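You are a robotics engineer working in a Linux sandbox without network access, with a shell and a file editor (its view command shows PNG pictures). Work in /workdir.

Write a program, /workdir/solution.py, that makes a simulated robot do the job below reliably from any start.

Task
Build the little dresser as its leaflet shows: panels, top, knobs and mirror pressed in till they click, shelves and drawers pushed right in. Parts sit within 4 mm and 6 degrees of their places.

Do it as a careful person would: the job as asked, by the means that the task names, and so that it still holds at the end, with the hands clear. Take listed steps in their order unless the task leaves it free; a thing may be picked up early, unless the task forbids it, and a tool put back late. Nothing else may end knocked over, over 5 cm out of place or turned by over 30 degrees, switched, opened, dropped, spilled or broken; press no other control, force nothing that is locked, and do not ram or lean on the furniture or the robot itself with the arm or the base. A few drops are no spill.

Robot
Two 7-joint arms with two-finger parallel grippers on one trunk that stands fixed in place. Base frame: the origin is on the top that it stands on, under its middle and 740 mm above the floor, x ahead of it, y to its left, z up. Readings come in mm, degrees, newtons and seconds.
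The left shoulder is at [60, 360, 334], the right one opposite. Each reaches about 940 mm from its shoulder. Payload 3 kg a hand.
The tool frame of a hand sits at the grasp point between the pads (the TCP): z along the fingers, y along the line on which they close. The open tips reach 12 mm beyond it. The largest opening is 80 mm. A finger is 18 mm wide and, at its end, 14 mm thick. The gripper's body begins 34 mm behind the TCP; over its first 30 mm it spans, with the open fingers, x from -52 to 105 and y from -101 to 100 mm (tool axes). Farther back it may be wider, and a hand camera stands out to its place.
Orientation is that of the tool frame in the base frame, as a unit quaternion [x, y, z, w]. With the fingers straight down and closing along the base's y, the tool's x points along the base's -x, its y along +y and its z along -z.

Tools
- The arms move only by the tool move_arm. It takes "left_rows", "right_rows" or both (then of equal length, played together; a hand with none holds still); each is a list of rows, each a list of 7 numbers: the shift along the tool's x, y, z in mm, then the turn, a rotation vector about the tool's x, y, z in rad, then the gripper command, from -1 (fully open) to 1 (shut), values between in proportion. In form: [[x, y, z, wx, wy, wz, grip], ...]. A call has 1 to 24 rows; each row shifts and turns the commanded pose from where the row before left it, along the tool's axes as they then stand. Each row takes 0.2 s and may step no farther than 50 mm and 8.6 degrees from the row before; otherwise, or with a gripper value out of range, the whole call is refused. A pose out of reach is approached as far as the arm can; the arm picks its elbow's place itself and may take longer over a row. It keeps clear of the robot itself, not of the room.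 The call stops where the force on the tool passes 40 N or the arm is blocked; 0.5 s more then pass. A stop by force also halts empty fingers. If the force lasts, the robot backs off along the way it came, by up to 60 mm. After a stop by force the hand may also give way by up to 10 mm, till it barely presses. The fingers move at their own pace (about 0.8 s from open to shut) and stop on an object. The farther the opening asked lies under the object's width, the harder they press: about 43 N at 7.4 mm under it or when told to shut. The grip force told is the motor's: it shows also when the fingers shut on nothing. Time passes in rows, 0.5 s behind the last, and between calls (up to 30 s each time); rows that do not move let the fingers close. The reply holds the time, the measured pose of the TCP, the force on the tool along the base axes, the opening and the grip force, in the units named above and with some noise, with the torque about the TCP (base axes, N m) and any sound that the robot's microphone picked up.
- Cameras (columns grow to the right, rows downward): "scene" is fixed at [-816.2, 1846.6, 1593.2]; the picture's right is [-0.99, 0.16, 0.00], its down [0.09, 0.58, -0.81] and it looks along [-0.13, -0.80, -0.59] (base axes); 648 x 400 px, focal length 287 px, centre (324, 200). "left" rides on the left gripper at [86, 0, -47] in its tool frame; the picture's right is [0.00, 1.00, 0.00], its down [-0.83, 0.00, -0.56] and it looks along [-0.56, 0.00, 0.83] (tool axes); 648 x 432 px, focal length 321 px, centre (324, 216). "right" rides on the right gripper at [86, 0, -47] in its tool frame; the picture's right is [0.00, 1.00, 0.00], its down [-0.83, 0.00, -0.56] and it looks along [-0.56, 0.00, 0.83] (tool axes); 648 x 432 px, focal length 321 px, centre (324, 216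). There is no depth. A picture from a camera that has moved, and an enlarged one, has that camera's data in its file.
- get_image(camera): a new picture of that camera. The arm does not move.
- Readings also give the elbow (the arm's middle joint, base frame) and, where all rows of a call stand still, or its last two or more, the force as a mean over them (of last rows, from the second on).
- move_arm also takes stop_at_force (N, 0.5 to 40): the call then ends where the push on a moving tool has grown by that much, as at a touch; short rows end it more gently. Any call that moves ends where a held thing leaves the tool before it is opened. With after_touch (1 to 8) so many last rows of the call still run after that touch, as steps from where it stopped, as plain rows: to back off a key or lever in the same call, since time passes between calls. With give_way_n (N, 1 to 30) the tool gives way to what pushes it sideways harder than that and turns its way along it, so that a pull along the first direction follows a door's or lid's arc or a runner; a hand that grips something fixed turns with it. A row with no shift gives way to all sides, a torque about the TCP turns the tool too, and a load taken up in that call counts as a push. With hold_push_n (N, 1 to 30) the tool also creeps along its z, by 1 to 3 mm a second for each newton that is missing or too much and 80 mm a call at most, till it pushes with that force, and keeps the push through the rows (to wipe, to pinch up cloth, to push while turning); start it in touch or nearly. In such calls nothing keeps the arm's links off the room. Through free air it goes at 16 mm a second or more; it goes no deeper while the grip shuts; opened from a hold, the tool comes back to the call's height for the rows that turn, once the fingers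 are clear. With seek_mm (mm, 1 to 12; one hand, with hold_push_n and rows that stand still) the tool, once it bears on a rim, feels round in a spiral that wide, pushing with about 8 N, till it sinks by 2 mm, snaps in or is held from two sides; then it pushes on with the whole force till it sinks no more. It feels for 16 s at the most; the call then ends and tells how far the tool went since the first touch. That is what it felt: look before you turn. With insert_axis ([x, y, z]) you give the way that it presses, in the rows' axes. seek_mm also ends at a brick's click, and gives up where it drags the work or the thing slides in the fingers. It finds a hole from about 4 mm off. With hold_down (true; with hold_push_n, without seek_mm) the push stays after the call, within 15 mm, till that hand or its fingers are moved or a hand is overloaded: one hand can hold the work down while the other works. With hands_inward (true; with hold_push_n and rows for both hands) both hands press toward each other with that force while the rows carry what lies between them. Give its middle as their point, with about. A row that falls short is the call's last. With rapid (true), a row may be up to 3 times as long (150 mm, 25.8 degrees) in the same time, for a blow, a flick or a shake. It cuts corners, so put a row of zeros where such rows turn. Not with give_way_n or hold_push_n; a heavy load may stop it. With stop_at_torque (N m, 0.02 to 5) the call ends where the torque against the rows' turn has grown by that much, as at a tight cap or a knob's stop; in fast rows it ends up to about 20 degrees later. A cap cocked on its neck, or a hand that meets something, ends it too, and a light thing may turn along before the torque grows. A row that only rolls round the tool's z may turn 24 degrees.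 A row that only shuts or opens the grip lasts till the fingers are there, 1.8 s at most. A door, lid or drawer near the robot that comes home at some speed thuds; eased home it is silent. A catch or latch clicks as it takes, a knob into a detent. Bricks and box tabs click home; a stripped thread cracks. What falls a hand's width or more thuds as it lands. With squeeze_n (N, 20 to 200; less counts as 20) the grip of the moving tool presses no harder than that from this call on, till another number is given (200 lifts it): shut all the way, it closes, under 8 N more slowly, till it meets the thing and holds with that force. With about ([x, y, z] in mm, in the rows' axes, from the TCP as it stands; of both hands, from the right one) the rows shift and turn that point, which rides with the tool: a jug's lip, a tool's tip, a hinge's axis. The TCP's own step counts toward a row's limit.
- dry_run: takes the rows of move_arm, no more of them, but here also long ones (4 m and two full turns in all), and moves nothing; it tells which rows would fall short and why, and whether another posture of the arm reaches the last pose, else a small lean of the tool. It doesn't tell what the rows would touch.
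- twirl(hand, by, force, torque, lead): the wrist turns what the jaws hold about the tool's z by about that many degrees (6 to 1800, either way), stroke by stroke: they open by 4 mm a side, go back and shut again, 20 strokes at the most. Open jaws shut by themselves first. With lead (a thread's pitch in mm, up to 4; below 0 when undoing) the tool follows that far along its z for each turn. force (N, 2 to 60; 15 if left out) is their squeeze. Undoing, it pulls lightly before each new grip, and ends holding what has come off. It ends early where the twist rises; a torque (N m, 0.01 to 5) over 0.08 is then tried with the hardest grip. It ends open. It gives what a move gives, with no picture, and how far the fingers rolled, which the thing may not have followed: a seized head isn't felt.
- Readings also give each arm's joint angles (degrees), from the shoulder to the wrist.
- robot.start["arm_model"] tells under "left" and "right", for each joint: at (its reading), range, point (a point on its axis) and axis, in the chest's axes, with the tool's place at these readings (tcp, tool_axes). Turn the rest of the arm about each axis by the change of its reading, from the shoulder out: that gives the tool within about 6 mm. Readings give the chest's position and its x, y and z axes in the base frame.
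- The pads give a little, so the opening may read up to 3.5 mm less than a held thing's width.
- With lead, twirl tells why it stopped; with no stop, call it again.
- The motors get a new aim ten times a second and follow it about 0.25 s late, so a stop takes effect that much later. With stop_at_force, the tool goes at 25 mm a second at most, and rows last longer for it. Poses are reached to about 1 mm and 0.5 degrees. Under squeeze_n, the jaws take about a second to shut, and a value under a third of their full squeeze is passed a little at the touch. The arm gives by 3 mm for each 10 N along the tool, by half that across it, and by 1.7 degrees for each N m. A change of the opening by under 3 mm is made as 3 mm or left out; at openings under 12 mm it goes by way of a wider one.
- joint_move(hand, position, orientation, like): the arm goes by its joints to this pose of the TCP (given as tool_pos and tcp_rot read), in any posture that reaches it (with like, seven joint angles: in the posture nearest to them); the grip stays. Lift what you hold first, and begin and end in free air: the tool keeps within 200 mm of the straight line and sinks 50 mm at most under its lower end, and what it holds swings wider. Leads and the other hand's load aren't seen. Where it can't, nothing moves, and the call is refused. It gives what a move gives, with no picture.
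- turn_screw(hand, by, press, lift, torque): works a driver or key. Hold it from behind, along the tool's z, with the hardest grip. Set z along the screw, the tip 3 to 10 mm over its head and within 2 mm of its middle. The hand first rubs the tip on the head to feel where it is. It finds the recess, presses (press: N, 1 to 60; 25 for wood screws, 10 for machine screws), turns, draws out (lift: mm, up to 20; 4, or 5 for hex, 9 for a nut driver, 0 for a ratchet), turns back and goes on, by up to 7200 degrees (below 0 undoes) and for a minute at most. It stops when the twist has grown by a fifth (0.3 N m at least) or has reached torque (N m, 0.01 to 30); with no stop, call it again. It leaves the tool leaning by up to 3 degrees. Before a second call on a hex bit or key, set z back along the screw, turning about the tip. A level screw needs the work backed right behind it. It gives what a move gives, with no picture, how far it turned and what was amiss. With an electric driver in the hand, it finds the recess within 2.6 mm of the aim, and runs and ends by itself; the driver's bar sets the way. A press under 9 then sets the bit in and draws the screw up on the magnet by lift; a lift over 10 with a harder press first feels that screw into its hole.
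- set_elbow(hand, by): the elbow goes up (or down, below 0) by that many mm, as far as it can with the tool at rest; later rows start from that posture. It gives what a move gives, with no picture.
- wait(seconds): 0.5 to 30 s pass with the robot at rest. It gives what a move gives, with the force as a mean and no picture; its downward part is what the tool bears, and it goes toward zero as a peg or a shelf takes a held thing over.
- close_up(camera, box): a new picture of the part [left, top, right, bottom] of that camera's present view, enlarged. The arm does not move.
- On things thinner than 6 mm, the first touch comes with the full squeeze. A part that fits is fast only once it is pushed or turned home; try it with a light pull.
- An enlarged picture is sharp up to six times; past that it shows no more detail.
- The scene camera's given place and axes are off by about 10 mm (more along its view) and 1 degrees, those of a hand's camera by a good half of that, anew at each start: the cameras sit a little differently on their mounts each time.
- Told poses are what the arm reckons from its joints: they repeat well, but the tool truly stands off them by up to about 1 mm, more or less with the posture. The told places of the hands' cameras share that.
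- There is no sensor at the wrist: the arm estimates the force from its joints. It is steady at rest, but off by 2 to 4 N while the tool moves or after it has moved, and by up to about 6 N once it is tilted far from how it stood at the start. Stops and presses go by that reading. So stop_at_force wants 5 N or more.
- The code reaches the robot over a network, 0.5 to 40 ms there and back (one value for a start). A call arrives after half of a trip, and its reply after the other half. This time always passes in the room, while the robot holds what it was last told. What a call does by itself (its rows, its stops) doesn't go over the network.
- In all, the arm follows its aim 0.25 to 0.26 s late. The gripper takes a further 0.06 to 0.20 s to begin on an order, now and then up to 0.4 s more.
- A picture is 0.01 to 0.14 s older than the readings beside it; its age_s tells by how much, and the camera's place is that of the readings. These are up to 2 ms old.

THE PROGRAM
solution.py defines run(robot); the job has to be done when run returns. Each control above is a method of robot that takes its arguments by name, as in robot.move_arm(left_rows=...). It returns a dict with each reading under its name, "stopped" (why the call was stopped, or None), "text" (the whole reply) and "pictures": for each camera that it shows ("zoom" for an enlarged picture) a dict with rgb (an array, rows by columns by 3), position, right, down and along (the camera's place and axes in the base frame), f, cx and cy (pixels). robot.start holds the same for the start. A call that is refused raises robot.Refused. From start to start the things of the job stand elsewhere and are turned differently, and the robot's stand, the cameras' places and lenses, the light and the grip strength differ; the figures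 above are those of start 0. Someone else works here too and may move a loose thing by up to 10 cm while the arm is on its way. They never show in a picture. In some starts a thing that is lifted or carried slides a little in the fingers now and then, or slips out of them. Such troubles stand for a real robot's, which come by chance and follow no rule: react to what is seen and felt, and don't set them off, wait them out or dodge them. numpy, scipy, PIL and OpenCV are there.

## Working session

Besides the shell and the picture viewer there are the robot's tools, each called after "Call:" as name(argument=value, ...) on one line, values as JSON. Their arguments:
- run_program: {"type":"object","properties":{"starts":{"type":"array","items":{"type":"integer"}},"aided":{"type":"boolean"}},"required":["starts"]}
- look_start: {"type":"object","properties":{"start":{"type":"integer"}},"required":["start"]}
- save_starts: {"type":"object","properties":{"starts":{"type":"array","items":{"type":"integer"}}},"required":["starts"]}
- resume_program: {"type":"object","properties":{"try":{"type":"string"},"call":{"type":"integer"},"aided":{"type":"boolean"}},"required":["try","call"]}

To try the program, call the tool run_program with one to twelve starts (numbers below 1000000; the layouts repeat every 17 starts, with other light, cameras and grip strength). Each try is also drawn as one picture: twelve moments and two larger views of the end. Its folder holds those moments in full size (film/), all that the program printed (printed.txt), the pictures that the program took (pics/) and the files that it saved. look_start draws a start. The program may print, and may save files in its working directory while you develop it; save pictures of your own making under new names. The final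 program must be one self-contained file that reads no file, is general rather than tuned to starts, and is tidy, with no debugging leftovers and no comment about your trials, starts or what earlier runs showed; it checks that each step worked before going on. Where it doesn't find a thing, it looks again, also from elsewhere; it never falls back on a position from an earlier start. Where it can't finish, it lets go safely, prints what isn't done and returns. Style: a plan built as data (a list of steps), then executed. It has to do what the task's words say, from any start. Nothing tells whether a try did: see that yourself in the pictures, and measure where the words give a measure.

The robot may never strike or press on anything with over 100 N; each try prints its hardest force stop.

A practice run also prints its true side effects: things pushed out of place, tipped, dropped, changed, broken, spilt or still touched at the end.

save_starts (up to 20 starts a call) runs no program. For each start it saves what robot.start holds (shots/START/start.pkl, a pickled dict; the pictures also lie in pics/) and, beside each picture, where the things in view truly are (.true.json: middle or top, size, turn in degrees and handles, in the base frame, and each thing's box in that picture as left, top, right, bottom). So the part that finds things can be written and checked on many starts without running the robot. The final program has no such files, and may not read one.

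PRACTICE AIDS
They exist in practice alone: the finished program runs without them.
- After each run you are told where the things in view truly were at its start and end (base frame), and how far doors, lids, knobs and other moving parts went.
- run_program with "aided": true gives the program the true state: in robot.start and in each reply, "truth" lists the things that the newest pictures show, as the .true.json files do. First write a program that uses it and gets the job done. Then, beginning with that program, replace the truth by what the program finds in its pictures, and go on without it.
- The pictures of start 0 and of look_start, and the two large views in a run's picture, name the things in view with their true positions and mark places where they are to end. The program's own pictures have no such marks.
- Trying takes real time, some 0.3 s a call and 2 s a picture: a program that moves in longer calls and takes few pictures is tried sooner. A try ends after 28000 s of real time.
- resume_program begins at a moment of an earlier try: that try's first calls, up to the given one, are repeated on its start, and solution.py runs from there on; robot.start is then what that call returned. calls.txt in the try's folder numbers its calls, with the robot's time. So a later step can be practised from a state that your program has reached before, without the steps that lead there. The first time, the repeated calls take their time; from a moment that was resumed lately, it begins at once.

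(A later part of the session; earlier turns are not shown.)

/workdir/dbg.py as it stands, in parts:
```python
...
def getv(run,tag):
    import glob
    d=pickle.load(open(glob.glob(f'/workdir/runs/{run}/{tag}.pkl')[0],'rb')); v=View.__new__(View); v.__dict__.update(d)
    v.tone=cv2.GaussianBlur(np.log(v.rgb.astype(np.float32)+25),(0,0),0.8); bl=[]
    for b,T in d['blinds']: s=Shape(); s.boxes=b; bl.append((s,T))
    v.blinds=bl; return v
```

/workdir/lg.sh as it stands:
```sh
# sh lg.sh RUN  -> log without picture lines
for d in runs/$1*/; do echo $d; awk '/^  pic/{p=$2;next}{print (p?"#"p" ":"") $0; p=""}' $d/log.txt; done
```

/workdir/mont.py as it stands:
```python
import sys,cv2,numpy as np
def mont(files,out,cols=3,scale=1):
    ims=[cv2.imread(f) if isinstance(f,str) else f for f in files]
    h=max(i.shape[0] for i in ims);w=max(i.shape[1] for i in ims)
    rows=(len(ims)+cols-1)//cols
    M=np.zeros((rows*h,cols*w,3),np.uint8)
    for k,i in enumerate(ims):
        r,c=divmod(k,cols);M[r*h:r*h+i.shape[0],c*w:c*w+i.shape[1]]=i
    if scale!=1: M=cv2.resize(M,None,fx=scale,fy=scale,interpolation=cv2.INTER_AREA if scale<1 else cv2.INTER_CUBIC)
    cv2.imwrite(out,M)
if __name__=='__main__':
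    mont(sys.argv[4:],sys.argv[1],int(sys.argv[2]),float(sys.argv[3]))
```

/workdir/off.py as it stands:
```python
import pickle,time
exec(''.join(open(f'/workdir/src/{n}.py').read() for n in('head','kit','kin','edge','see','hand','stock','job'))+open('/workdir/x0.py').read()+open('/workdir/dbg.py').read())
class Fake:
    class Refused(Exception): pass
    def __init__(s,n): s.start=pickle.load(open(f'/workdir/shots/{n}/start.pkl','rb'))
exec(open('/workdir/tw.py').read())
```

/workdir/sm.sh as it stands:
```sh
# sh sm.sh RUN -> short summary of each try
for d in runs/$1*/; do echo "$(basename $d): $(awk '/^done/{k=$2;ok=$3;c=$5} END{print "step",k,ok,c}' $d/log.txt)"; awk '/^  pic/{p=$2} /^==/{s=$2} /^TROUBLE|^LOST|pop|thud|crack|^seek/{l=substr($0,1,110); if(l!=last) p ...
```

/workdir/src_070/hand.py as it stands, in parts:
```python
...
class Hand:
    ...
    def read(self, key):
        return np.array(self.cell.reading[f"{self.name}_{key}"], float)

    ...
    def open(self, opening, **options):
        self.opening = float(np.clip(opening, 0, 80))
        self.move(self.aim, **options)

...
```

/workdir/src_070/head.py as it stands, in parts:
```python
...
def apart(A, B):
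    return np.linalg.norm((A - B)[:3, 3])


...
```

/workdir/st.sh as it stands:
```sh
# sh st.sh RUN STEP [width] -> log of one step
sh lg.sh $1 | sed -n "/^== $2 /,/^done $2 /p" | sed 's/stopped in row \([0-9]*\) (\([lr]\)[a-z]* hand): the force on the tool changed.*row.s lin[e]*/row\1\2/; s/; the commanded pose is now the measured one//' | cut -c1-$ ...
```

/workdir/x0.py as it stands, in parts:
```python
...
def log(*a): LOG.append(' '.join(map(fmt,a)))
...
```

```bash
cd /workdir && cat x0.py; cat tw.py; cat dbg.py | head -60; cat rs2.py ov.py
```

```text
# ---- experiment helpers
import pickle,time
np.set_printoptions(precision=2,suppress=True,linewidth=200)
def st(h,tag=''):
    l=h.cell.reading
    extra=[x for x in l['text'].split('\n') if not any(x.startswith(p) for p in('left','right','chest','head','clock','stops so'))]
    print(tag,l['clock'],h.T[:3,3],'F',h.read('ft_force'),'M',h.read('moment'),'w',h.width,[e[:60] for e in extra])
def keep(v,tag): pickle.dump({k:x for k,x in v.__dict__.items() if k not in('tone','blinds')}|{'blinds':[(s.boxes,T) for s,T in v.blinds]},open(tag+'.pkl','wb')); return v
CAMERA=pose((86,0,-47),np.array([[0,1,0],[-0.8265,0,-0.563],[-0.563,0,0.8265]]).T)
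def watch(h,target,dist,az,el):
    a,e=np.radians([az,el]); al=np.array([np.cos(a)*np.cos(e),np.sin(a)*np.cos(e),-np.sin(e)]); rt=np.array([np.sin(a),-np.cos(a),0])
    o=[]
    for roll in (0,90,180,270):
        T=pose(np.array(target)-dist*al,np.array([rt,np.cross(al,rt),al]).T)@turn('z',roll)@inv(CAMERA); T[:3,:3]=Rot.from_matrix(T[:3,:3]).as_matrix()
        if h.fits([T,T],h.opening,margin=20)>0: o+=[(c+(roll>0),q,T) for c,q in h.postures([T],beside=h.other.q)[:1]]
    if not o: print('cannot watch'); return False
    c,q,T=min(o,key=lambda x:x[0]); h.enter([T],[(c,q)],beside=1); return True
_call=Cell.call
DROP={}; COUNT={}; DRNG=[np.random.default_rng(0)]
def inject(s,control,kw):
    for h in s.hands:
        p=h.held
        if not p: COUNT.pop(h,None); continue
        if not DROP.get(p.name) or not (h.name+'_rows' in kw or kw.get('hand')==h.name): continue
        COUNT[h]=COUNT.get(h,DRNG[0].integers(1,5))-1
        if COUNT[h]>0: continue
        DROP[p.name]-=1; key=h.name+'_rows'
        if key in kw and len(kw[key])>2: _call(s,control,**{**kw,key:kw[key][:DRNG[0].integers(2,len(kw[key])+1)]})
        g=1-min(80,h.width+14)/40; log('INJECT',p.name,untwist(p.T))
        _call(s,'move_arm',**{key:[[0]*6+[g]]*5}); r=_call(s,'move_arm',**{key:[[0]*6+[1]]*5}); s.reading=r=dict(r,stopped='injected'); return r
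def _c(s,control,**kw):
    try:
        r=inject(s,control,kw)
        if r: return r
        r=_call(s,control,**kw)
        if r['stopped']: log('  STOP',r['clock'],r['stopped'][:130].replace('the readings are from after the stop',''),kw.get('stop_at_force'),*[x for h in s.hands if h.name+'_rows' in kw for x in (np.degrees(h.q),untwist(h.T),h.read('ft_force'))])
        odd=[x for x in r['text'].split('\n') if not any(x.startswith(p) for p in('left','right','chest','head','clock','stop','heard: snap'))]
        if odd and control!='joint_move': log('  TEXT',r['clock'],[x[:150] for x in odd])
        return r
    except s.robot.Refused as e:
        log('  REFUSED',control,str(e)[:60],{k:np.round(v,2).tolist() if k!='hand' else v for k,v in kw.items() if 'rows' not in k},[np.round(np.degrees(h.q)).tolist() for h in s.hands]); raise
Cell.call=_c
def fmt(x):
    if isinstance(x,(float,np.floating)): return f'{x:.2f}'
    if isinstance(x,np.ndarray): return '['+' '.join(f'{v:.1f}' for v in x.ravel())+']'
    return str(x)
LOG=[]
def log(*a): LOG.append(' '.join(map(fmt,a)))
NPIC=[0]; _look=Hand.look
def _l(s,*a,**k):
    v=_look(s,*a,**k); NPIC[0]+=1; v.model=[(t.name,t.T) for t in s.room.things[2:]]; keep(v,f'v{NPIC[0]:03d}'); log('  pic',NPIC[0]); return v
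Hand.look=_l
def dump(b,f):
    ts=b.room.things; ix=lambda p:None if p is None else p.name if isinstance(p,Hand) else ts.index(p)
    pickle.dump(dict(things=[(t.name,t.local,ix(t.parent),t.fitted) for t in ts],astray=[t.astray for t in ts],remote=b.room.remote,hands=[(h.mount,h.tint,h.camera,h.opening,h.aim) for h in b.hands],clock=b.reading['clock'],reading={k:v for k,v in b.reading.items() if k not in('pictures','truth')}),open(f,'wb'))
def restore(b,f):
    d=pickle.load(open(f,'rb')); b.room.remote=d['remote'] if 'remote' in d else 150.*(d['clutter'][...,0]<=0); b.room.assume(0)
    for n,T,p,fi in d['things'][2:]: b.add(n,T).fitted=fi
    for t,(n,T,p,fi) in zip(b.room.things,d['things']): t.parent=None if p is None else b.room.things[p] if isinstance(p,int) else b.hands[p=='right']
    b.dresser=b.all('plinth')[0]
    for t,a in zip(b.room.things,d.get('astray',[])): t.astray=a
    for h,x in zip(b.hands,d['hands']): h.mount,h.tint,h.camera,h.opening,h.aim=x
    return d
# room from truth (development only)
def truth_world(c,truth):
    W={}; cnt={}
    def add(n,s,T,par=None):
        W[n]=Thing(n,s,T,W.get(par)); c.room.things.append(W[n])
    g=lambda s:[t for t in truth if t['name']==s]
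    P=lambda t,a=0:shift(*t['centre'][:2])@turn('z',t['yaw']+a)
    add('plinth',PLINTH,P(g('dresser plinth')[0])); add('top',TOP,P(g('dresser top')[0]))
    b=g('back panel')[0]; add('block',PANEL_BLOCK,P(b)@shift(y=-102.5))
    add('back',BACK,shift(0,102.5,19),'block'); add('side0',SIDE,shift(0,61.5,19),'block'); add('side1',SIDE,shift(0,20.5,19),'block')
    add('mirror',MIRROR,shift(0,-102.5,19),'block'); add('shelf0',SHELF,shift(0,-20.5,5),'block'); add('shelf1',SHELF,shift(0,-61.5,5),'block')
    for k,t in enumerate(g('little drawer')): add(f'drawer{k}',DRAWER,P(t)@turn('x',90)@shift(z=44.35))
    add('kb',KNOB_BLOCK,P(g('knob block')[0]))
    for k,t in enumerate(g('drawer knob')): add(f'knob{k}',KNOB,P(t)@(shift(z=17) if t['tilt']<30 else shift(z=8)@turn('x',90)@shift(z=-3.6)))
    for k,t in enumerate(truth):
        if 'leaflet' in t['name']: add(f'leaflet{k}',LEAFLET,P(t))
        elif any(s in t['name'] for s in('tray','divider','cup','ball','column')):
            sz=t['size']
            if 'tray' in t['name']: add(f'c{k}',Shape().solid(span(85),span(60),(0,30)),P(t))
            else: add(f'c{k}',Shape().solid(span(sz[0]/2),span(sz[1]/2),(0,t['foot_top_z'][1])),P(t))
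    return W
class FakeD:
    class Refused(Exception): pass
    def __init__(s,n):
        from vd import data
        s.d=data(n); s.start=s.d['start']
def dview(d,tag,mount=np.eye(4),tint=None):
    p=d['pics'][tag]; l=p['last']; h=p['hand']; T=pose(l[h+'_tool_pos'],Rot.from_quat(l[h+'_tcp_rot']).as_matrix())
    told=told_pose(p); cam=inv(pose(d['start'][h+'_tool_pos'],Rot.from_quat(d['start'][h+'_tcp_rot']).as_matrix()))@told_pose(d['start']['pictures'][h]); told[:3,3]=T[:3,3]-told[:3,:3]@inv(cam)[:3,3]
    v=View(p,told,mount,[(FINGER,T@turn('z',a)@shift(y=l[h+'_grip_width']/2)) for a in(0,180)],tint); v.tool=T; v.width=l[h+'_grip_width']; return v
def survey_views(d,M={'l':np.eye(4),'r':np.eye(4)}):
    out=[]
    for s,tags in(('l',('lS0','lS1','lS2')),('r',('rS0','rS1'))):
        vs=[dview(d,t,M[s]) for t in tags if t in d['pics']]; t=table_tint(vs)
        for v in vs: v.tint=t
        out+=vs
    return out
def from_state(run,k,n):
    import glob
    f=glob.glob(f'/workdir/runs/{run}/state{k}.pkl')[0]; b=Builder(Fake(n)); d=restore(b,f); b.reading=d['reading']; return b
def plan_pic(b,f='pics/m1.png',extra=(),lim=((-150,800),(-700,1000)),res=1.5):
    W,H=int((lim[1][1]-lim[1][0])/res),int((lim[0][1]-lim[0][0])/res); im=np.full((H,W,3),235,np.uint8)
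    px=lambda p:np.c_[(lim[1][1]-p[:,1])/res,(lim[0][1]-p[:,0])/res].astype(np.int32)
    for z,col in((2,(190,190,190)),(9,(150,150,150))):
        for i,j in np.argwhere(b.room.clutter[:,:,z]<=0): cv2.circle(im,tuple(map(int,px(np.array([[Room.CORNER[0]+5*i,Room.CORNER[1]+5*j]]))[0])),2,col,-1)
    for s,T,col in [(t.shape,t.T,(0,0,200) if t.root is b.dresser else (120,60,0)) for t in b.room.things]+[(s,T,(0,160,0)) for s,T in extra]:
        for box in s.boxes: cv2.polylines(im,[cv2.convexHull(px(apply(T,list(itertools.product(*box.T)))))],True,col,1)
    for h in b.hands:
        for r in (100,400,650): cv2.circle(im,tuple(map(int,px(h.arm.points[:1])[0])),int(r/res),(0,200,200),1)
    if f: cv2.imwrite(f,im)
    return im
def room(n,upto=0):
    b=Builder(Fake(n)); restore(b,f'/workdir/rooms/{n}.pkl')
    for h in b.hands: b.reading[h.name+'_joint angles']=np.degrees(h.rest).tolist()
    for st in PLAN[:upto]:
        if st.part: p=next(p for p in b.all(st.part) if not p.fitted); p.local,p.parent,p.fitted=st.seat,b.dresser,True
    return b
def vroom(n):
    b=Builder(Fake(n)); restore(b,f'/workdir/rooms/v{n}.pkl')
    for h in b.hands: b.reading[h.name+'_joint angles']=np.degrees(h.rest).tolist()
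    return b
def pick_table(b,part):
    out=[]
    for g in KINDS[part.name].grips:
        way=b.pick_way(part,g,b.lift(part))
        if min(T[2,3]+20 for T in way)<0 or way[0][2,2]>-0.2: continue
        h=b.hands[0]; s1=h.fits(way[:2],g.opening,[part.root]); s2=h.fits(way[1:],g.opening,[part.root],skip=[part])
        out.append(f"{np.degrees(np.arccos(-way[0][2,2])):.0f}:{min(s1,s2):.0f}"+(''.join(h.name[0].upper() for h in b.hands if h.postures(way,b.load(part,g))) if min(s1,s2)>0 else ''))
    print(part.name,part.T[:3,3],' '.join(out))
def best_picks(b,part,n=5):
    out=[]
    for g in b.grips_of(part):
        way=b.pick_way(part,g,b.lift(part))
        if way[0][2,2]>-0.2: continue
        h=b.hands[0]; s=min(h.fits(way[:2],g.opening,[part.root]),h.fits(way[1:],g.opening,[part.root],skip=[part])); out.append((s,g,way))
    out.sort(key=lambda x:-x[0])
    print(part.name,part.T[:3,3],sum(s>0 for s,_,_ in out),'fit;',' '.join(f"{np.degrees(np.arccos(-w[0][2,2])):.0f}:{s:.1f}"+(''.join(h.name[0].upper() for h in b.hands if h.postures(w,b.load(part,g))) if s>0 else '') for s,g,w in out[:n])); return out
def draw(view,things,scale=1):
    im=cv2.resize(view.rgb[...,::-1].copy(),None,fx=scale,fy=scale,interpolation=cv2.INTER_CUBIC)
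    for k,(shape,T) in enumerate(things):
        seen,px,n,J=outline(shape,T,view,[t for j,t in enumerate(things) if j!=k])
        for p in (px+0.5)*scale-0.5: cv2.circle(im,(int(round(p[0]*16)),int(round(p[1]*16))),14,(0,0,255),-1,cv2.LINE_AA,4)
    return im
def ortho(view,T,xr,yr,res=0.2):
    X,Y=np.meshgrid(np.arange(xr[0],xr[1],res),np.arange(yr[1],yr[0],-res))
    px=view.project(apply(T,np.stack([X,Y,0*X],-1))).astype(np.float32)
    return cv2.remap(view.rgb[...,::-1].copy(),px,None,cv2.INTER_CUBIC)
def scan(view,T,a,b,thr=0.3,wide=None):
    """edge positions along segment a->b (part frame), as coordinates"""
    a,b=np.array(a,float),np.array(b,float)
    n=int(np.linalg.norm(b-a)/0.05); P=np.linspace(a,b,n)
    offs=[np.zeros(3)] if wide is None else [s*np.array(wide) for s in np.linspace(-1,1,15)]
    t=np.mean([cv2.remap(view.tone,view.project(apply(T,P+o))[None].astype(np.float32),None,cv2.INTER_CUBIC)[0] for o in offs],0)
    px=np.linalg.norm(np.diff(view.project(apply(T,P)),axis=0),axis=1).mean(); k=max(1,int(1/px))
    g=np.r_[np.zeros(k),np.linalg.norm(t[2*k:]-t[:-2*k],axis=1),np.zeros(k)]
    from scipy.signal import find_peaks
    pk=find_peaks(g,height=thr*0.1,prominence=thr*0.05)[0]; ax=np.abs(b-a).argmax()
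    return [(round(float(P[i,ax]),2),round(float(g[i]),2)) for i in pk]
def tune(build,par,groups,spread=(1.5,1.5,1.5,.7,.7,.7),rounds=4,sig=2.0):
    """groups: list of (T, views, others). returns tuned parameters and poses"""
    names=list(par); x0=np.array([par[k] for k in names],float); x=x0.copy(); Ts=[g[0] for g in groups]
    for r in range(rounds):
        S=build(**dict(zip(names,x))); n=len(S.points)
        D=[]
        for i in range(len(x)):
            for e in (1e-3,-1e-3):
                P=build(**dict(zip(names,x+e*np.eye(len(x))[i]))).points
                if len(P)==n: D.append((P-S.points)/e); break
        D=np.array(D); rows=[]
        for gi,(g,T) in enumerate(zip(groups,Ts)):
            for v in g[1]:
                seen,px,nr,J=outline(S,T,v,g[2]); s,at=v.edges(px,nr,7); w=(4,2.5,1.5,1,1,1)[r]
                m=s*np.exp(-.5*(at/w/1.5)**2); k=np.arange(len(seen)),m.argmax(1)
                Jp=np.array([((v.project(apply(T,S.points[seen]+0.01*d[seen]))-px)*nr).sum(1)*100 for d in D]).T
                Jg=np.zeros((len(seen),6*len(groups))); Jg[:,6*gi:6*gi+6]=J*np.array(spread)
                rows.append(np.c_[Jp*sig,Jg,at[k],m[k]])
        A=np.vstack(rows); J,gap,m=A[:,:-2],A[:,-2],A[:,-1]; st_=np.zeros(J.shape[1])
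        for _ in range(5):
            ww=m/(1+((gap-J@st_)/w)**2); H=J.T@(J*ww[:,None])+np.eye(J.shape[1]); st_=np.linalg.solve(H,J.T@(ww*gap))
        x=x+sig*st_[:len(x)]; Ts=[T@twist(st_[len(x)+6*i:len(x)+6*i+6]*np.array(spread)) for i,T in enumerate(Ts)]
    sd=sig*np.sqrt(np.diag(inv(H)))[:len(x)]
    print(' '.join(f'{k}={a:.2f}±{b:.2f}' for k,a,b in zip(names,x,sd)),'score',round(m.mean(),2))
    return build(**dict(zip(names,x))),Ts
def why(h,poses,load=(),skip=()):
    arm,poses=h.arm,trace(poses,40,10)
    q,good=arm.solve(poses[-1],h.rng.uniform(arm.lo,arm.hi,(200,7)),40,0.3); q=q[good]
    way=[q[np.unique(np.rint(q/0.2),axis=0,return_index=True)[1]]]; n=[len(way[0])]
    for goal in poses[-2::-1]:
        if len(way[0]):
            q,good=arm.solve(goal,way[0],6); good&=(np.abs(q-way[0]).max(1)<0.5)&(arm.slack(q)>4); last=way[0]; way=[s[good] for s in [q]+way]; n.append(int(good.sum()))
            if not good.any(): print('   died at',np.round(np.degrees(q[np.argmax(arm.slack(last))])))
    print(h.name,n)
    if len(way[0]):
        q,shape=np.concatenate(way),(len(way),-1); balls=np.concatenate(arm.links(q)[2:],1)
        print('   room',h.room.gap(balls,h.room.bodies([h,*skip])).reshape(shape).min(0)[:8],'own',h.elbow_room(q,skin_balls(load,40,10),h.neighbour(h.other.rest)).reshape(shape).min(0)[:8],'noload',h.elbow_room(q,np.empty((0,4)),h.neighbour(h.other.rest)).reshape(shape).min(0)[:8])
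def getv(run,tag):
    import glob
# python3 rs2.py RUN:K:STEP:LAST ... -> cfg with several resume points
import sys,json,pickle
out=[]
for a in sys.argv[1:]:
    run,k,step,last=a.split(':'); d=f'/workdir/runs/{run}/'; st=pickle.load(open(d+f'state{k}.pkl','rb'))
    L=[l.split() for l in open(d+'calls.txt') if l.strip() and l.split()[0].isdigit()]
    print(run,st['clock'],[l[:3] for l in L if abs(float(l[1])-st['clock'])<0.06])
    out.append(dict(clock=st['clock'],state=d+f'state{k}.pkl',step=int(step),last=int(last)))
json.dump(dict(resume=out),open('/workdir/cfg.json','w'))
# python3 ov.py cols scale RUN:N[:raw]...  -> overlay of the model as it was before each picture's fit
exec(open('off.py').read())
import sys
from mont import mont
ims=[]
for a in sys.argv[3:]:
    run,n,*names=a.split(':'); v=getv(run.replace('_','_start'),f'v{int(n):03d}')
    things=[(SHAPES[m],T) for m,T in v.model if m!='leaflet' and m in SHAPES]
    ims.append(v.rgb[...,::-1].copy() if names==['raw'] else draw(v,things))
mont(ims,'pics/m1.png',int(sys.argv[1]),float(sys.argv[2]))
```

```bash
cd /workdir && sh st.sh 070_start55 12 150 | head -60; echo; sh sm.sh 070_start55 30
```

```text
== 12 press knob 1 in
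carry knob left 6.16 [0.0 0.0 15.0 180.0 0.0 0.0] False
#147 measure knob block 0.78 [0.4 1.2 0.0 0.0 0.0 0.0]
adjust knob 0.77 [0.4 0.2 0.0 0.1 -0.0 -0.0]
grip knob left 14.80 [0.1 0.1 -0.3 -0.1 -0.3 -0.1]
#148 measure plinth 0.73 [0.1 0.1 -0.0 0.0 0.1 -0.1]
#149 in hand knob 0.86 [-1.1 0.2 0.8 -0.0 0.2 -0.0]
#150 in hand knob 0.87 [-0.0 0.0 -0.0 -0.0 -0.2 -0.0]
measure plinth 0.73 [-0.1 0.1 0.1 -0.0 0.1 0.0]
entered 2.38 [-0.1 -1.1 0.4]
  press 7.68 2.40
  press 7.58 4.10
in 0.48 ['heard: snap']
done 12 True clock 1660.80 cpu 6.91

070_start55: step 14 False 2212.50
    4 #39 TROUBLE the plinth is not where it was
    4 #80 TROUBLE the plinth is nowhere to be seen
    9 #107 TROUBLE the left arm was stopped on its way
    9 #107 LOST drawer 0.00 ['heard: snap', 'heard: thud']
    9 #107 TROUBLE the drawer is not where it was
    10 #127 TROUBLE the left arm was stopped on its way
    10 #127 LOST drawer 0.00 ['heard: snap', 'heard: thud']
    10 #127 TROUBLE the drawer is not where it was
    13 #156 TROUBLE the knob has slid in the fingers
    13 #158 TROUBLE the left arm was stopped on its way
    13 #158 LOST knob 0.00 ['heard: snap', 'heard: thud']
    13 #158 TROUBLE the knob is not where it was
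    13 #181 TROUBLE the knob is nowhere to be seen
    14 #219 TROUBLE no grip gets the knob to its place
```

```bash
cd /workdir && sh st.sh 070_start55 4 150 | head -40; sh st.sh 070_start55 13 150 | head -50; sh st.sh 070_start55 14 150 | head -40; ls runs/070_start55 | grep -v '^v[0-9]'
```

```text
== 4 press the top on
carry top left 13.55 [0.0 24.0 28.0 -102.8 -102.8 -39.5] False
#38 measure top 0.92 [0.6 0.7 0.3 -0.0 -0.0 0.1]
grip top left 45.90 [-0.0 0.1 -0.2 -0.1 0.0 0.0]
#39 measure plinth 0.00 [0.0 0.0 0.0 0.0 0.0 0.0]
measure plinth 0.00 [0.0 0.0 0.0 0.0 0.0 0.0]
TROUBLE the plinth is not where it was
#40 in hand top 0.85 [-0.2 0.0 -0.0 0.0 0.1 -0.0]
#45 again plinth [338.8 416.5 0.0] 4 0.43 -14.95 [369.0 521.1 151.7 136.2 -29.6 -9.4]
#50 again plinth [655.1 702.3 0.0] 4 0.27 -102.49 [520.5 721.3 243.9 88.2 140.9 -25.6]
#54 again plinth [330.2 165.2 0.0] 4 0.56 106.68 [340.2 462.7 0.6 0.2 -0.5 150.5]
carry top left 2.98 [-0.0 24.0 28.3 -102.9 -102.8 -39.4] False
#55 measure plinth 0.00 [0.0 0.0 0.0 0.0 0.0 0.0]
measure plinth 0.00 [0.0 0.0 0.0 0.0 0.0 0.0]
TROUBLE the plinth is not where it was
#56 in hand top 0.87 [-1.3 0.0 0.3 0.1 9.8 -0.1]
#61 again plinth [344.5 410.5 0.0] 4 0.42 -16.99 [373.2 514.8 151.5 141.1 -29.2 -19.8]
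#66 again plinth [467.9 913.9 0.0] 4 0.21 -177.44 [379.8 791.4 190.8 -127.8 106.8 31.9]
#69 again plinth [653.4 700.3 0.0] 4 0.30 -91.39 [528.8 697.3 225.0 90.5 136.5 -26.5]
#73 again plinth [331.5 165.3 0.0] 4 0.48 20.34 [343.0 452.2 144.8 -173.3 45.7 -0.7]
#76 again plinth [335.9 691.7 0.0] 4 0.23 -105.00 [274.4 738.6 251.1 166.0 -4.0 67.4]
#80 again plinth [321.3 476.7 0.0] 4 0.26 -86.71 [358.1 430.4 143.8 -65.3 128.8 71.1]
TROUBLE the plinth is nowhere to be seen
#82 in hand top 0.80 [-6.1 0.0 2.8 -0.1 20.5 -0.0]
#86 again plinth [336.1 456.3 0.0] 4 0.74 485.82 [340.3 462.4 -0.6 0.2 -0.2 150.8]
carry top left 4.07 [-0.0 30.4 33.2 -121.3 -121.0 -12.1] [340.0 740.0 0.0 0.0 0.0 75.0]
#87 in hand top 0.80 [-0.1 0.1 -0.1 0.0 0.2 -0.1]
set down [0.1 0.3 0.4 0.1 -0.1 -0.0]
#88 measure top 0.85 [0.0 -0.1 0.3 -0.0 -0.0 -0.1]
carry top left 7.71 [0.0 24.0 28.0 -110.4 -110.4 -29.6] False
#89 measure top 0.85 [0.0 0.1 0.1 -0.0 0.0 0.0]
grip top left 45.90 [0.4 -0.4 0.2 -0.1 0.0 0.1]
#90 measure plinth 0.78 [0.5 0.1 -0.1 0.0 -0.0 -0.0]
#91 in hand top 0.87 [-0.2 0.1 0.0 0.0 -0.1 -0.2]
#92 in hand top 0.83 [0.0 0.1 -0.0 -0.1 -0.1 0.0]
measure plinth 0.78 [0.1 -0.1 0.0 0.0 -0.0 0.1]
entered 1.64 [0.3 -2.8 -2.4]
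  press 7.34 4.40
  press 7.24 8.80
  press 7.14 15.90
== 13 press knob 2 in
carry knob left 11.26 [-0.0 9.0 9.0 54.3 -54.3 77.6] [483.9 259.0 8.0 61.5 -80.2 -80.2]
#151 measure knob 0.84 [0.4 0.5 0.0 0.0 -0.0 -0.1]
grip knob left 14.70 [0.5 0.5 0.2 0.0 0.0 -0.1]
set down [0.7 0.1 0.3 -0.4 0.1 0.1]
#152 knob now 0.78 [1.5 0.0 0.1 0.0 -0.0 -0.0]
measure knob 0.80 [-0.0 0.0 0.2 0.0 0.0 -0.0]
carry knob left 9.08 [0.0 8.2 13.3 90.7 90.7 -52.4] False
#153 measure knob 0.82 [0.0 -0.3 -0.0 0.0 0.0 0.2]
grip knob left 14.60 [0.2 0.1 0.3 -0.0 0.0 0.2]
#154 measure plinth 0.88 [-0.0 0.6 0.3 0.0 0.0 0.0]
#155 in hand knob 0.87 [-0.1 0.2 -0.1 -0.0 0.1 -0.0]
#156 in hand knob 0.00 [0.0 0.0 -0.0 0.0 0.0 -0.0]
TROUBLE the knob has slid in the fingers
carry knob left 4.30 [-0.2 8.0 12.8 90.7 90.6 -52.4] [379.0 703.9 8.0 89.4 11.8 11.8]
set down [0.7 0.3 0.2 0.1 -0.1 0.1]
#157 knob now 0.81 [-0.1 0.0 -0.1 0.0 -0.1 -0.0]
measure knob 0.81 [0.0 0.0 -0.0 0.0 0.0 -0.0]
carry knob left 7.15 [0.0 8.2 13.3 90.7 90.7 -52.4] False
#158 measure knob 0.80 [-0.3 0.3 0.0 -0.0 -0.0 -0.1]
grip knob left 14.60 [0.1 0.4 0.3 -0.0 -0.0 -0.0]
  STOP 1777.20 stopped (left hand): the held thing left the tool None
TROUBLE the left arm was stopped on its way
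LOST knob 0.00 ['heard: snap', 'heard: thud']
TROUBLE the knob is not where it was
#162 again knob [444.8 643.5 0.0] 4 0.24 -35.60 [489.6 593.7 93.2 -64.7 20.4 136.6]
#166 again knob [511.8 625.4 0.0] 4 0.00 0.00 [494.7 627.3 8.0 82.2 -43.3 -43.3]
#170 again knob [520.0 715.8 0.0] 4 0.00 0.00 [526.9 709.5 10.8 -149.0 94.4 0.1]
#173 again knob [520.0 716.6 0.0] 4 0.26 -38.85 [489.3 737.2 142.2 70.8 59.0 61.9]
#180 again knob [386.3 163.8 0.0] 4 0.90 7.18 [384.9 175.6 2.2 16.6 41.7 133.0]
#181 TROUBLE the knob is nowhere to be seen
#185 again knob [501.1 680.0 0.0] 4 0.00 0.00 [506.4 668.4 10.5 -78.3 -77.3 45.8]
#188 again knob [525.2 720.2 0.0] 4 0.23 -54.64 [488.3 677.5 95.9 59.6 57.3 75.5]
#195 TROUBLE the knob is nowhere to be seen
#199 again knob [475.5 729.7 0.0] 4 0.21 -53.27 [468.5 703.5 62.8 -55.6 17.8 -107.2]
#203 again knob [502.1 625.6 0.0] 4 0.00 0.00 [534.9 621.2 10.8 116.8 49.9 27.1]
#206 again knob [502.9 625.6 0.0] 4 0.00 0.00 [503.7 614.1 4.3 29.8 -20.3 23.0]
#211 again knob [524.0 571.4 0.0] 4 0.72 24.99 [538.3 575.3 3.1 75.9 66.4 62.0]
carry knob right 11.08 [0.0 6.5 4.0 52.4 90.7 -90.7] [482.8 97.2 8.0 41.8 -100.8 -100.8]
#212 measure knob 0.80 [0.0 0.0 0.1 -0.0 0.0 -0.4]
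grip knob right 17.70 [0.5 0.1 0.5 0.1 0.2 0.4]
set down [-0.6 -0.2 -0.4 -0.1 0.1 0.0]
#213 knob now 0.88 [2.3 -0.0 -0.4 0.0 0.7 0.0]
measure knob 0.88 [-0.0 0.0 -0.0 0.0 0.0 0.0]
carry knob left 7.47 [0.0 8.2 13.3 90.7 90.7 -52.4] False
#214 measure knob 0.78 [0.7 0.2 0.2 0.0 0.0 0.0]
grip knob left 14.60 [0.1 0.0 -0.8 -0.0 -0.1 0.1]
#215 measure plinth 0.84 [0.1 -0.2 -0.0 0.0 -0.0 -0.2]
#216 in hand knob 0.89 [0.3 0.2 0.5 -0.1 -0.1 0.1]
#217 in hand knob 0.87 [0.0 -0.0 0.0 0.0 0.0 0.0]
== 14 press knob 3 in
TROUBLE no grip gets the knob to its place
TROUBLE no grip gets the knob to its place
TROUBLE no grip gets the knob to its place
TROUBLE no grip gets the knob to its place
done 14 False clock 2212.50 cpu 120.58
calls.txt
film
film.png
log.txt
pics
printed.txt
solution.py
state1.pkl
state10.pkl
state11.pkl
state12.pkl
state13.pkl
state14.pkl
state15.pkl
state2.pkl
state3.pkl
state4.pkl
state5.pkl
state6.pkl
state7.pkl
state8.pkl
state9.pkl
```

View /workdir/runs/070_start55/film.png

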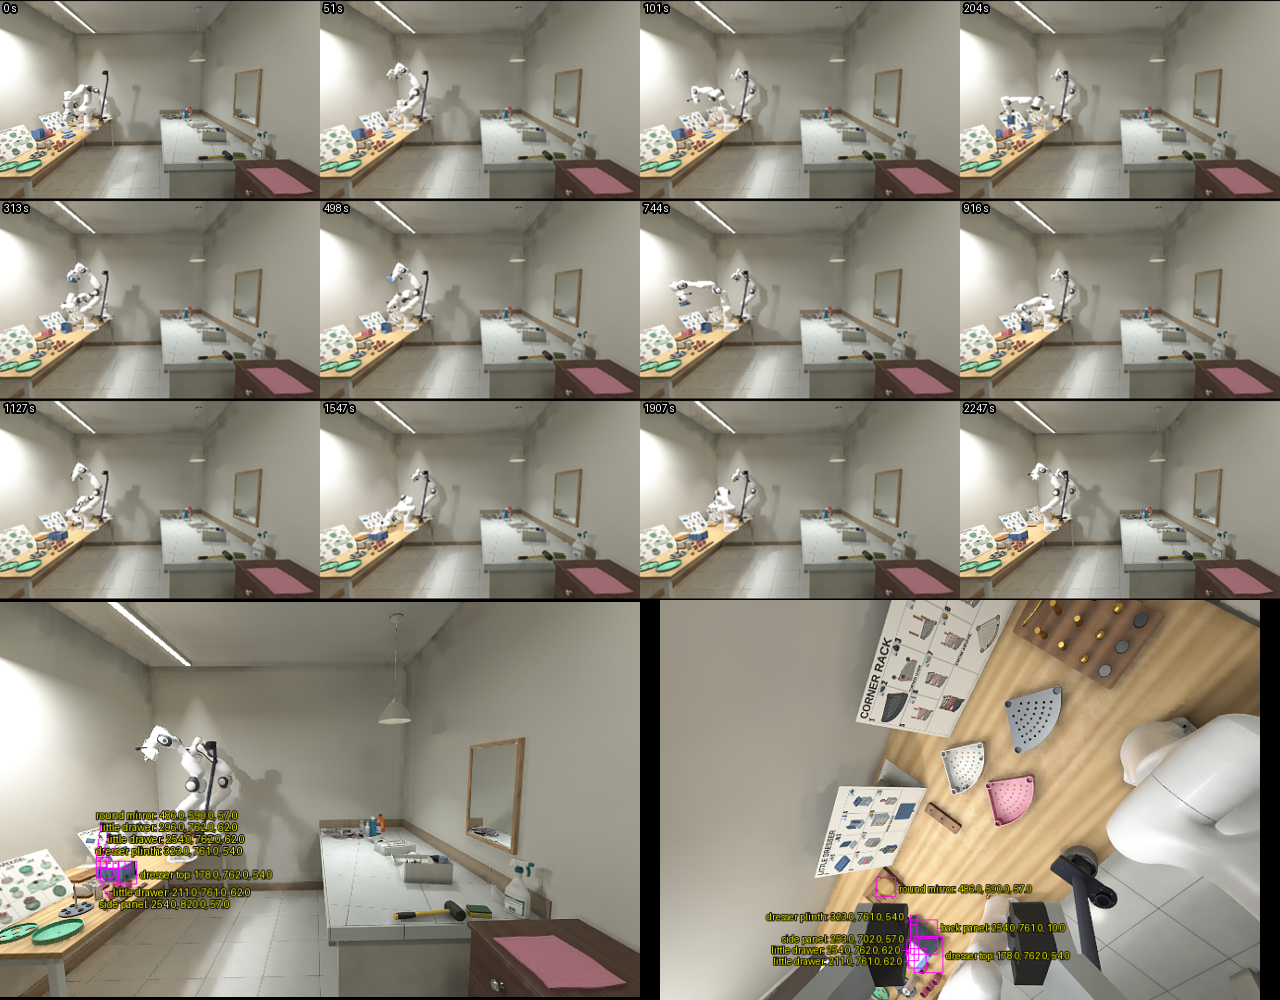

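```bash
cd /workdir && cat t13.py t14.py; python3 t13.py 070_start55:15 070_start56:12 070_start57:15
```

```text
exec(open('off.py').read())
from mont import mont
import sys
ims=[]
for a in sys.argv[1:]:
    run,k=a.split(':')
    b=from_state(run,int(k),int(run.split('start')[1])%17); b.room.assume(2)
    part=[p for p in b.room.things if p.astray and not p.fitted][0]
    c=footing(part)[:2,3]
    print(run,part.name,untwist(footing(part)).round()[[0,1,5]],part.T[2].round(2))
    best_picks(b,part,7)
    ims.append(plan_pic(b,None,extra=[(part.shape,part.T)],lim=((c[0]-220,c[0]+220),(c[1]-220,c[1]+220)),res=0.95))
mont(ims,'pics/m1.png',3,1)
exec(open('off.py').read())
import sys
for a in sys.argv[1:]:
    run,k=a.split(':')
    b=from_state(run,int(k),int(run.split('start')[1])%17); b.room.assume(2)
    part=[p for p in b.room.things if p.astray and not p.fitted][0]
    t=time.time(); r=b.shoving(part)
    print(run,'picks',len(list(itertools.islice(b.picks(part,b.grips_of(part)),3))),r[0] and (r[2],(r[1](HERE)[0])[:2,3],untwist(part.T@r[0].grip.T).round()),round(time.time()-t))
070_start55 plinth [324. 761.  90.] [ 0.  -1.   0.  54.3]
plinth [332.82 760.91  54.3 ] 2 fit; 48:1.6L 60:1.0L 48:-14.8 75:-23.4 60:-36.3 75:-61.5
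070_start56 plinth [384. 141.  90.] [-0.   -1.   -0.   54.02]
plinth [393.33 140.61  54.02] 2 fit; 48:1.6R 60:1.5 75:-10.9 48:-15.7 60:-37.1 75:-62.3
070_start57 knob [ 422. -137. -128.] [-0.    0.01  1.   16.7 ]
knob [ 421.65 -136.9    16.7 ] 0 fit; 1:-0.2 1:-0.2 1:-0.3 1:-0.3 1:-0.3 1:-0.3 1:-0.4
```

```bash
cd /workdir && sed -i 's/if p.astray and not p.fitted\]\[0\]/if (p.astray or len(a.split(":"))>2) and not p.fitted and p.name!="plinth" and p.name in KINDS and (len(a.split(":"))<3 or p.name==a.split(":")[2])][0]/; s/run,k=a.split(.:.)/run,k=a.split(":")[:2]/' t13.py t14.py && python3 t13.py 070_start55:15:knob 070_start56:12 070_start57:15
```

```text
070_start55 knob [541. 575.  82.] [0. 1. 0. 8.]
knob [538.31 575.34   8.  ] 0 fit; 0:-13.6 0:-14.0 20:-14.7 20:-14.7 0:-14.7 0:-14.9 0:-16.4
070_start56 drawer [454. 177. -88.] [0. 1. 0. 0.]
drawer [409.74 175.63   0.  ] 0 fit; 15:-0.7 nan:-3.3 15:-5.7 nan:-6.0 15:-13.2 15:-13.3 15:-13.3
070_start57 knob [ 422. -137. -128.] [-0.    0.01  1.   16.7 ]
knob [ 421.65 -136.9    16.7 ] 0 fit; 1:-0.2 1:-0.2 1:-0.3 1:-0.3 1:-0.3 1:-0.3 1:-0.4<string>:77: RuntimeWarning: invalid value encountered in arccos
```

View /workdir/pics/m1.png

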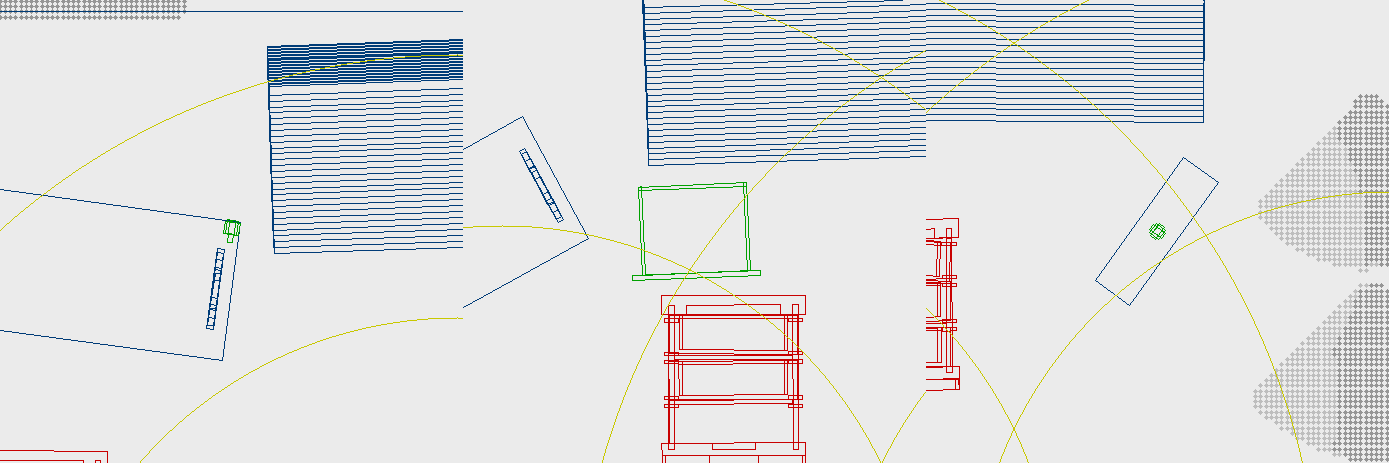

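```bash
cd /workdir && for d in runs/04[1-3]_* runs/070_*; do [ -f $d/log.txt ] && awk -v d=$(basename $d) '/^==/{s=$2} /^LOST/{printf "%s s%s %s | ", d, s, $2; n++} /has slid|has shifted|has swung/{printf "%s s%s slid-%s | ", d, s,$3; n++} END{if(n)print ""}' $d/log.txt; done | sed 's/\(0[0-9]*_start[0-9]*\) \(.*\)/\1: \2/; s/| 0[0-9]*_start[0-9]* /| /g'; grep -h "left the tool" runs/070_*/log.txt | cut -c1-220 | head -30
```

```text
041_start32: s10 drawer | s11 drawer | s12 slid-knob | 
041_start33: s6 plinth | s10 drawer | 
041_start34: s10 drawer | 
070_start50: s13 slid-knob | 
070_start53: s16 slid-plinth | 
070_start54: s2 side | 
070_start55: s9 drawer | s10 drawer | s13 slid-knob | s13 knob | 
070_start56: s5 plinth | s10 drawer | 
070_start57: s4 top | s9 drawer | s12 slid-knob | 
070_start59: s5 plinth | 
  STOP 185.50 stopped in row 4 (right hand): the held thing left the tool; the commanded pose is now the measured one None [58.5 39.4 -0.1 68.9 0.0 71.9 62.5] [448.9 272.1 277.1 6.3 179.9 -0.2] [-2.4 0.0 0.2]
  STOP 1163.30 stopped (left hand): the held thing left the tool; the commanded pose is now the measured one None
  STOP 1418.90 stopped (left hand): the held thing left the tool; the commanded pose is now the measured one None
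  STOP 1777.20 stopped (left hand): the held thing left the tool; the commanded pose is now the measured one None
  STOP 367.30 stopped in row 2 (right hand): the held thing left the tool; the commanded pose is now the measured one None [65.7 13.5 -3.1 115.5 0.8 50.8 1.2] [331.2 167.3 237.7 -91.4 154.8 0.0] [-2.5 0.6 1.4]
  STOP 778.00 stopped (right hand): the held thing left the tool; the commanded pose is now the measured one None
  STOP 613.90 stopped (right hand): the held thing left the tool; the commanded pose is now the measured one None
  STOP 1007.80 stopped in row 2 (left hand): the held thing left the tool; the commanded pose is now the measured one None [-13.0 60.9 92.5 145.5 -70.5 67.7 -156.0] [118.5 -59.0 163.4 109.3 -143.0 -0.2] [-0.8 0.4 0.1]
  STOP 313.60 stopped in row 2 (right hand): the held thing left the tool; the commanded pose is now the measured one None [65.4 9.1 -8.2 121.6 2.3 49.6 -62.3] [362.5 115.7 238.6 154.3 -92.3 -0.7] [0.3 0.0 -0.5]
```

```bash
cd /workdir && python3 ov.py 3 0.7 070_55:159:raw 070_55:163:raw 070_55:167:raw 070_55:174:raw 070_55:175:raw 070_55:176:raw 070_55:177:raw 070_55:189:raw 070_55:190:raw; awk '$2>1770 && $2<1790' runs/070_start55/calls.txt | cut -c1-200
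```

```text
1255 1771.0 s move_arm
1256 1772.0 s move_arm
1257 1774.1 s joint_move
1258 1775.9 s joint_move
1259 1777.2 s joint_move
1260 1780.6 s move_arm
1261 1782.3 s joint_move
1262 1784.0 s joint_move
1263 1784.8 s move_arm
1264 1786.3 s move_arm
1265 1786.4 s close_up
1266 1787.9 s joint_move
1267 1789.1 s joint_move
1268 1789.9 s move_arm
1269 1789.9 s close_up
```

View /workdir/pics/m1.png

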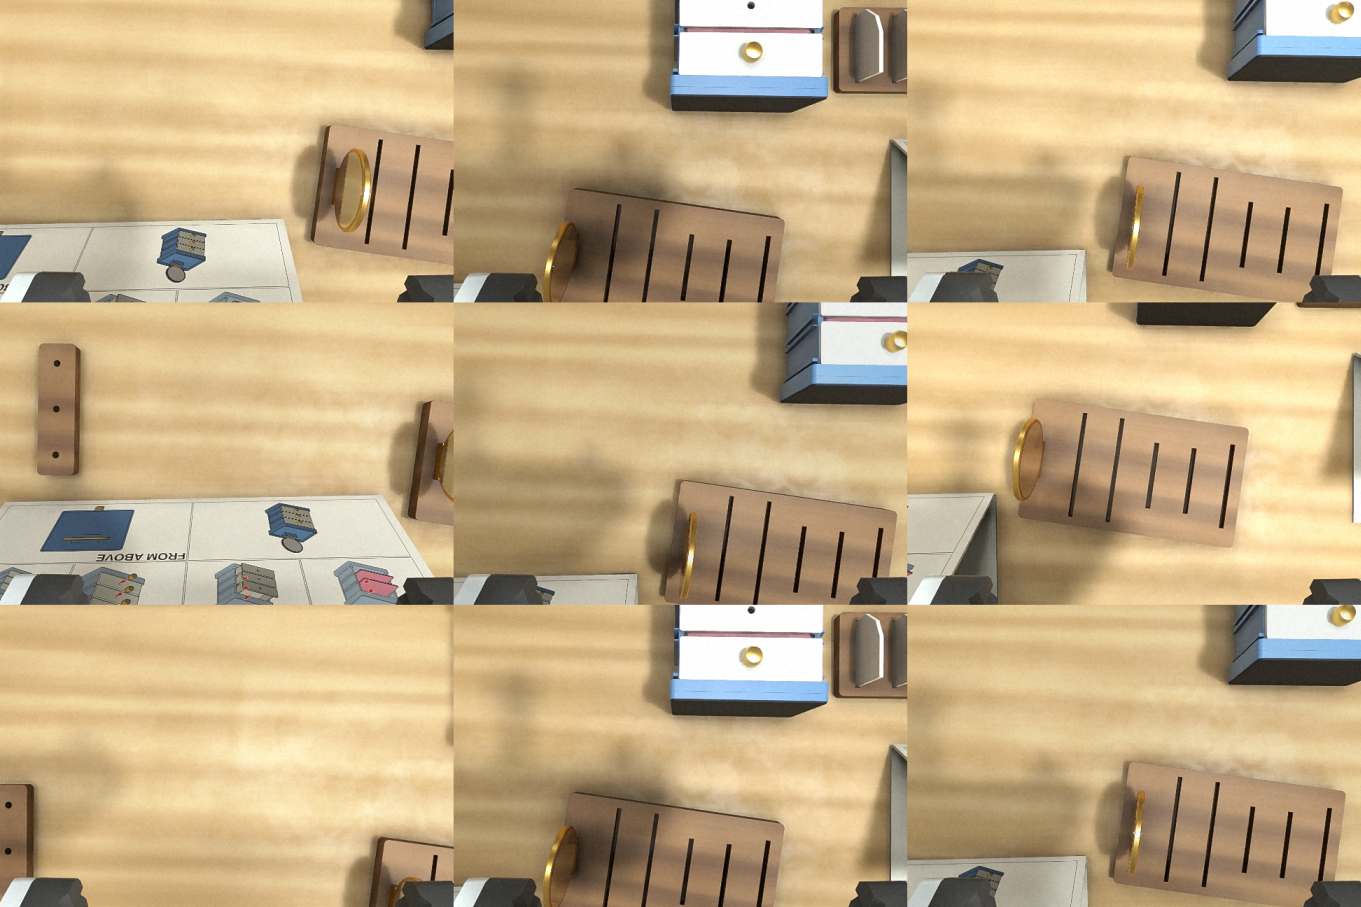

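```bash
cd /workdir && cat > t15.py <<'E'
exec(open('off.py').read())
import glob,re,sys
for d in sorted(sum([glob.glob(f'runs/{p}_*') for p in sys.argv[1:]],[])):
    try: L=open(d+'/log.txt').read().split('\n')
    except: continue
    for i,l in enumerate(L):
        if l.startswith('LOST'):
            c=[x for x in L[:i] if x.startswith('carry') or x.startswith('==')][-1]; g=[x for x in L[:i] if x.startswith('grip')][-1]
            st=[x for x in L[i-4:i] if 'STOP' in x]
            n=int([x for x in L[i:] if x.startswith('  pic')][0].split()[1]); n0=int([x for x in L[:i] if x.startswith('  pic')][-1].split()[1])
            name=l.split()[1]
            def m(n):
                try: return [T for a,T in getv(d[5:],f'v{n:03d}').model if a==name]
                except Exception as e: return []
            A,B=m(n0),m(n); mv=[(a[:3,3].round(),b[:3,3].round()) for a,b in zip(A,B) if apart(a,b)>8]
            ag=[x for x in L[i:] if x.startswith('again')][:1]
            print(d[5:],c[6:70],'w',g.split()[3],st and st[0][16:36],mv,ag and ag[0].split('[')[-1][:18])
E
python3 t15.py 041 070
```

```text
041_start32 drawer left 7.61 [0.0 18.5 5.0 0.0 180.0 0.0] False w 36.50 opped in row 2 (left [(array([303., -96.,  89.]), array([304., -96., 159.]))] 310.6 -130.3 89.0 
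041_start32 drawer right 4.76 [0.0 18.5 5.0 0.0 180.0 0.0] False w 36.50 opped in row 2 (righ [(array([400.,  -2.,  89.]), array([400.,  -1., 160.]))] 378.9 -2.8 89.1 0.
041_start33 ay it on its back w 45.80 opped in row 13 (lef [(array([220., 680.,  -0.]), array([226., 676.,  30.]))] 221.9 680.0 0.2 -0
041_start33 drawer left 14.04 [-25.0 18.5 5.0 180.0 0.0 0.0] False w 36.40 opped (left hand): t [(array([250., 116.,  89.]), array([394., 419., 208.]))] 425.7 506.0 12.7 -
041_start34 drawer right 6.05 [0.0 18.5 5.0 0.0 180.0 0.0] False w 36.60 opped (right hand):  [(array([302., -59.,  89.]), array([376.,   5., 264.]))] 395.4 126.6 53.9 -
070_start54 side right 3.60 [0.0 0.0 104.0 0.0 180.0 0.0] False w 4.60 opped in row 4 (righ [(array([448., 273.,  19.]), array([449., 272., 173.]))] 453.1 301.4 25.6 4
070_start55 drawer left 6.93 [0.0 18.5 5.0 0.0 180.0 0.0] False w 36.70 topped (left hand):  [(array([307.,  87.,  89.]), array([354., 721., 252.]))] 449.0 695.6 22.8 5
070_start55 drawer left 7.26 [0.0 18.5 5.0 0.0 180.0 0.0] False w 36.70 topped (left hand):  [(array([307.,  87.,  89.]), array([273., 760., 256.]))] 273.5 732.6 151.6 
070_start55 knob left 7.15 [0.0 8.2 13.3 90.7 90.7 -52.4] False w 14.60 topped (left hand):  [(array([380., 704.,   8.]), array([450., 475., 233.]))] 489.6 593.7 93.2 -
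070_start56 plinth right 8.26 [-0.0 24.0 168.0 -127.3 127.3 0.0] [340.0 140. w 45.90 opped in row 2 (righ [(array([320., 146.,  -0.]), array([320., 146.,  70.]))] 323.8 152.1 0.6 0.
070_start56 drawer right 4.38 [0.0 18.5 5.0 0.0 180.0 0.0] False w 36.70 opped (right hand):  [(array([428.,  73.,  90.]), array([427.,  72., 411.]))] 409.6 175.7 1.6 70
070_start57 top right 15.40 [0.0 24.0 28.0 -119.3 -119.3 -15.7] [440.0 140.0 w 45.90 opped (right hand):  [(array([268., 409.,   0.]), array([337., 394., 159.]))] 340.4 486.1 -0.8 -
070_start57 drawer left 7.03 [0.0 18.5 5.0 180.0 0.0 0.0] False w 36.70 topped in row 2 (lef [(array([ 97., -54.,  88.]), array([101., -54., 159.]))] 108.2 -53.2 89.3 -
070_start59 plinth right 7.44 [-0.0 24.0 168.0 -127.3 127.3 0.0] [420.0 80.0 w 45.90 opped in row 2 (righ [(array([374.,  94.,   0.]), array([373.,  94.,  70.]))] 313.5 226.4 160.1 
```

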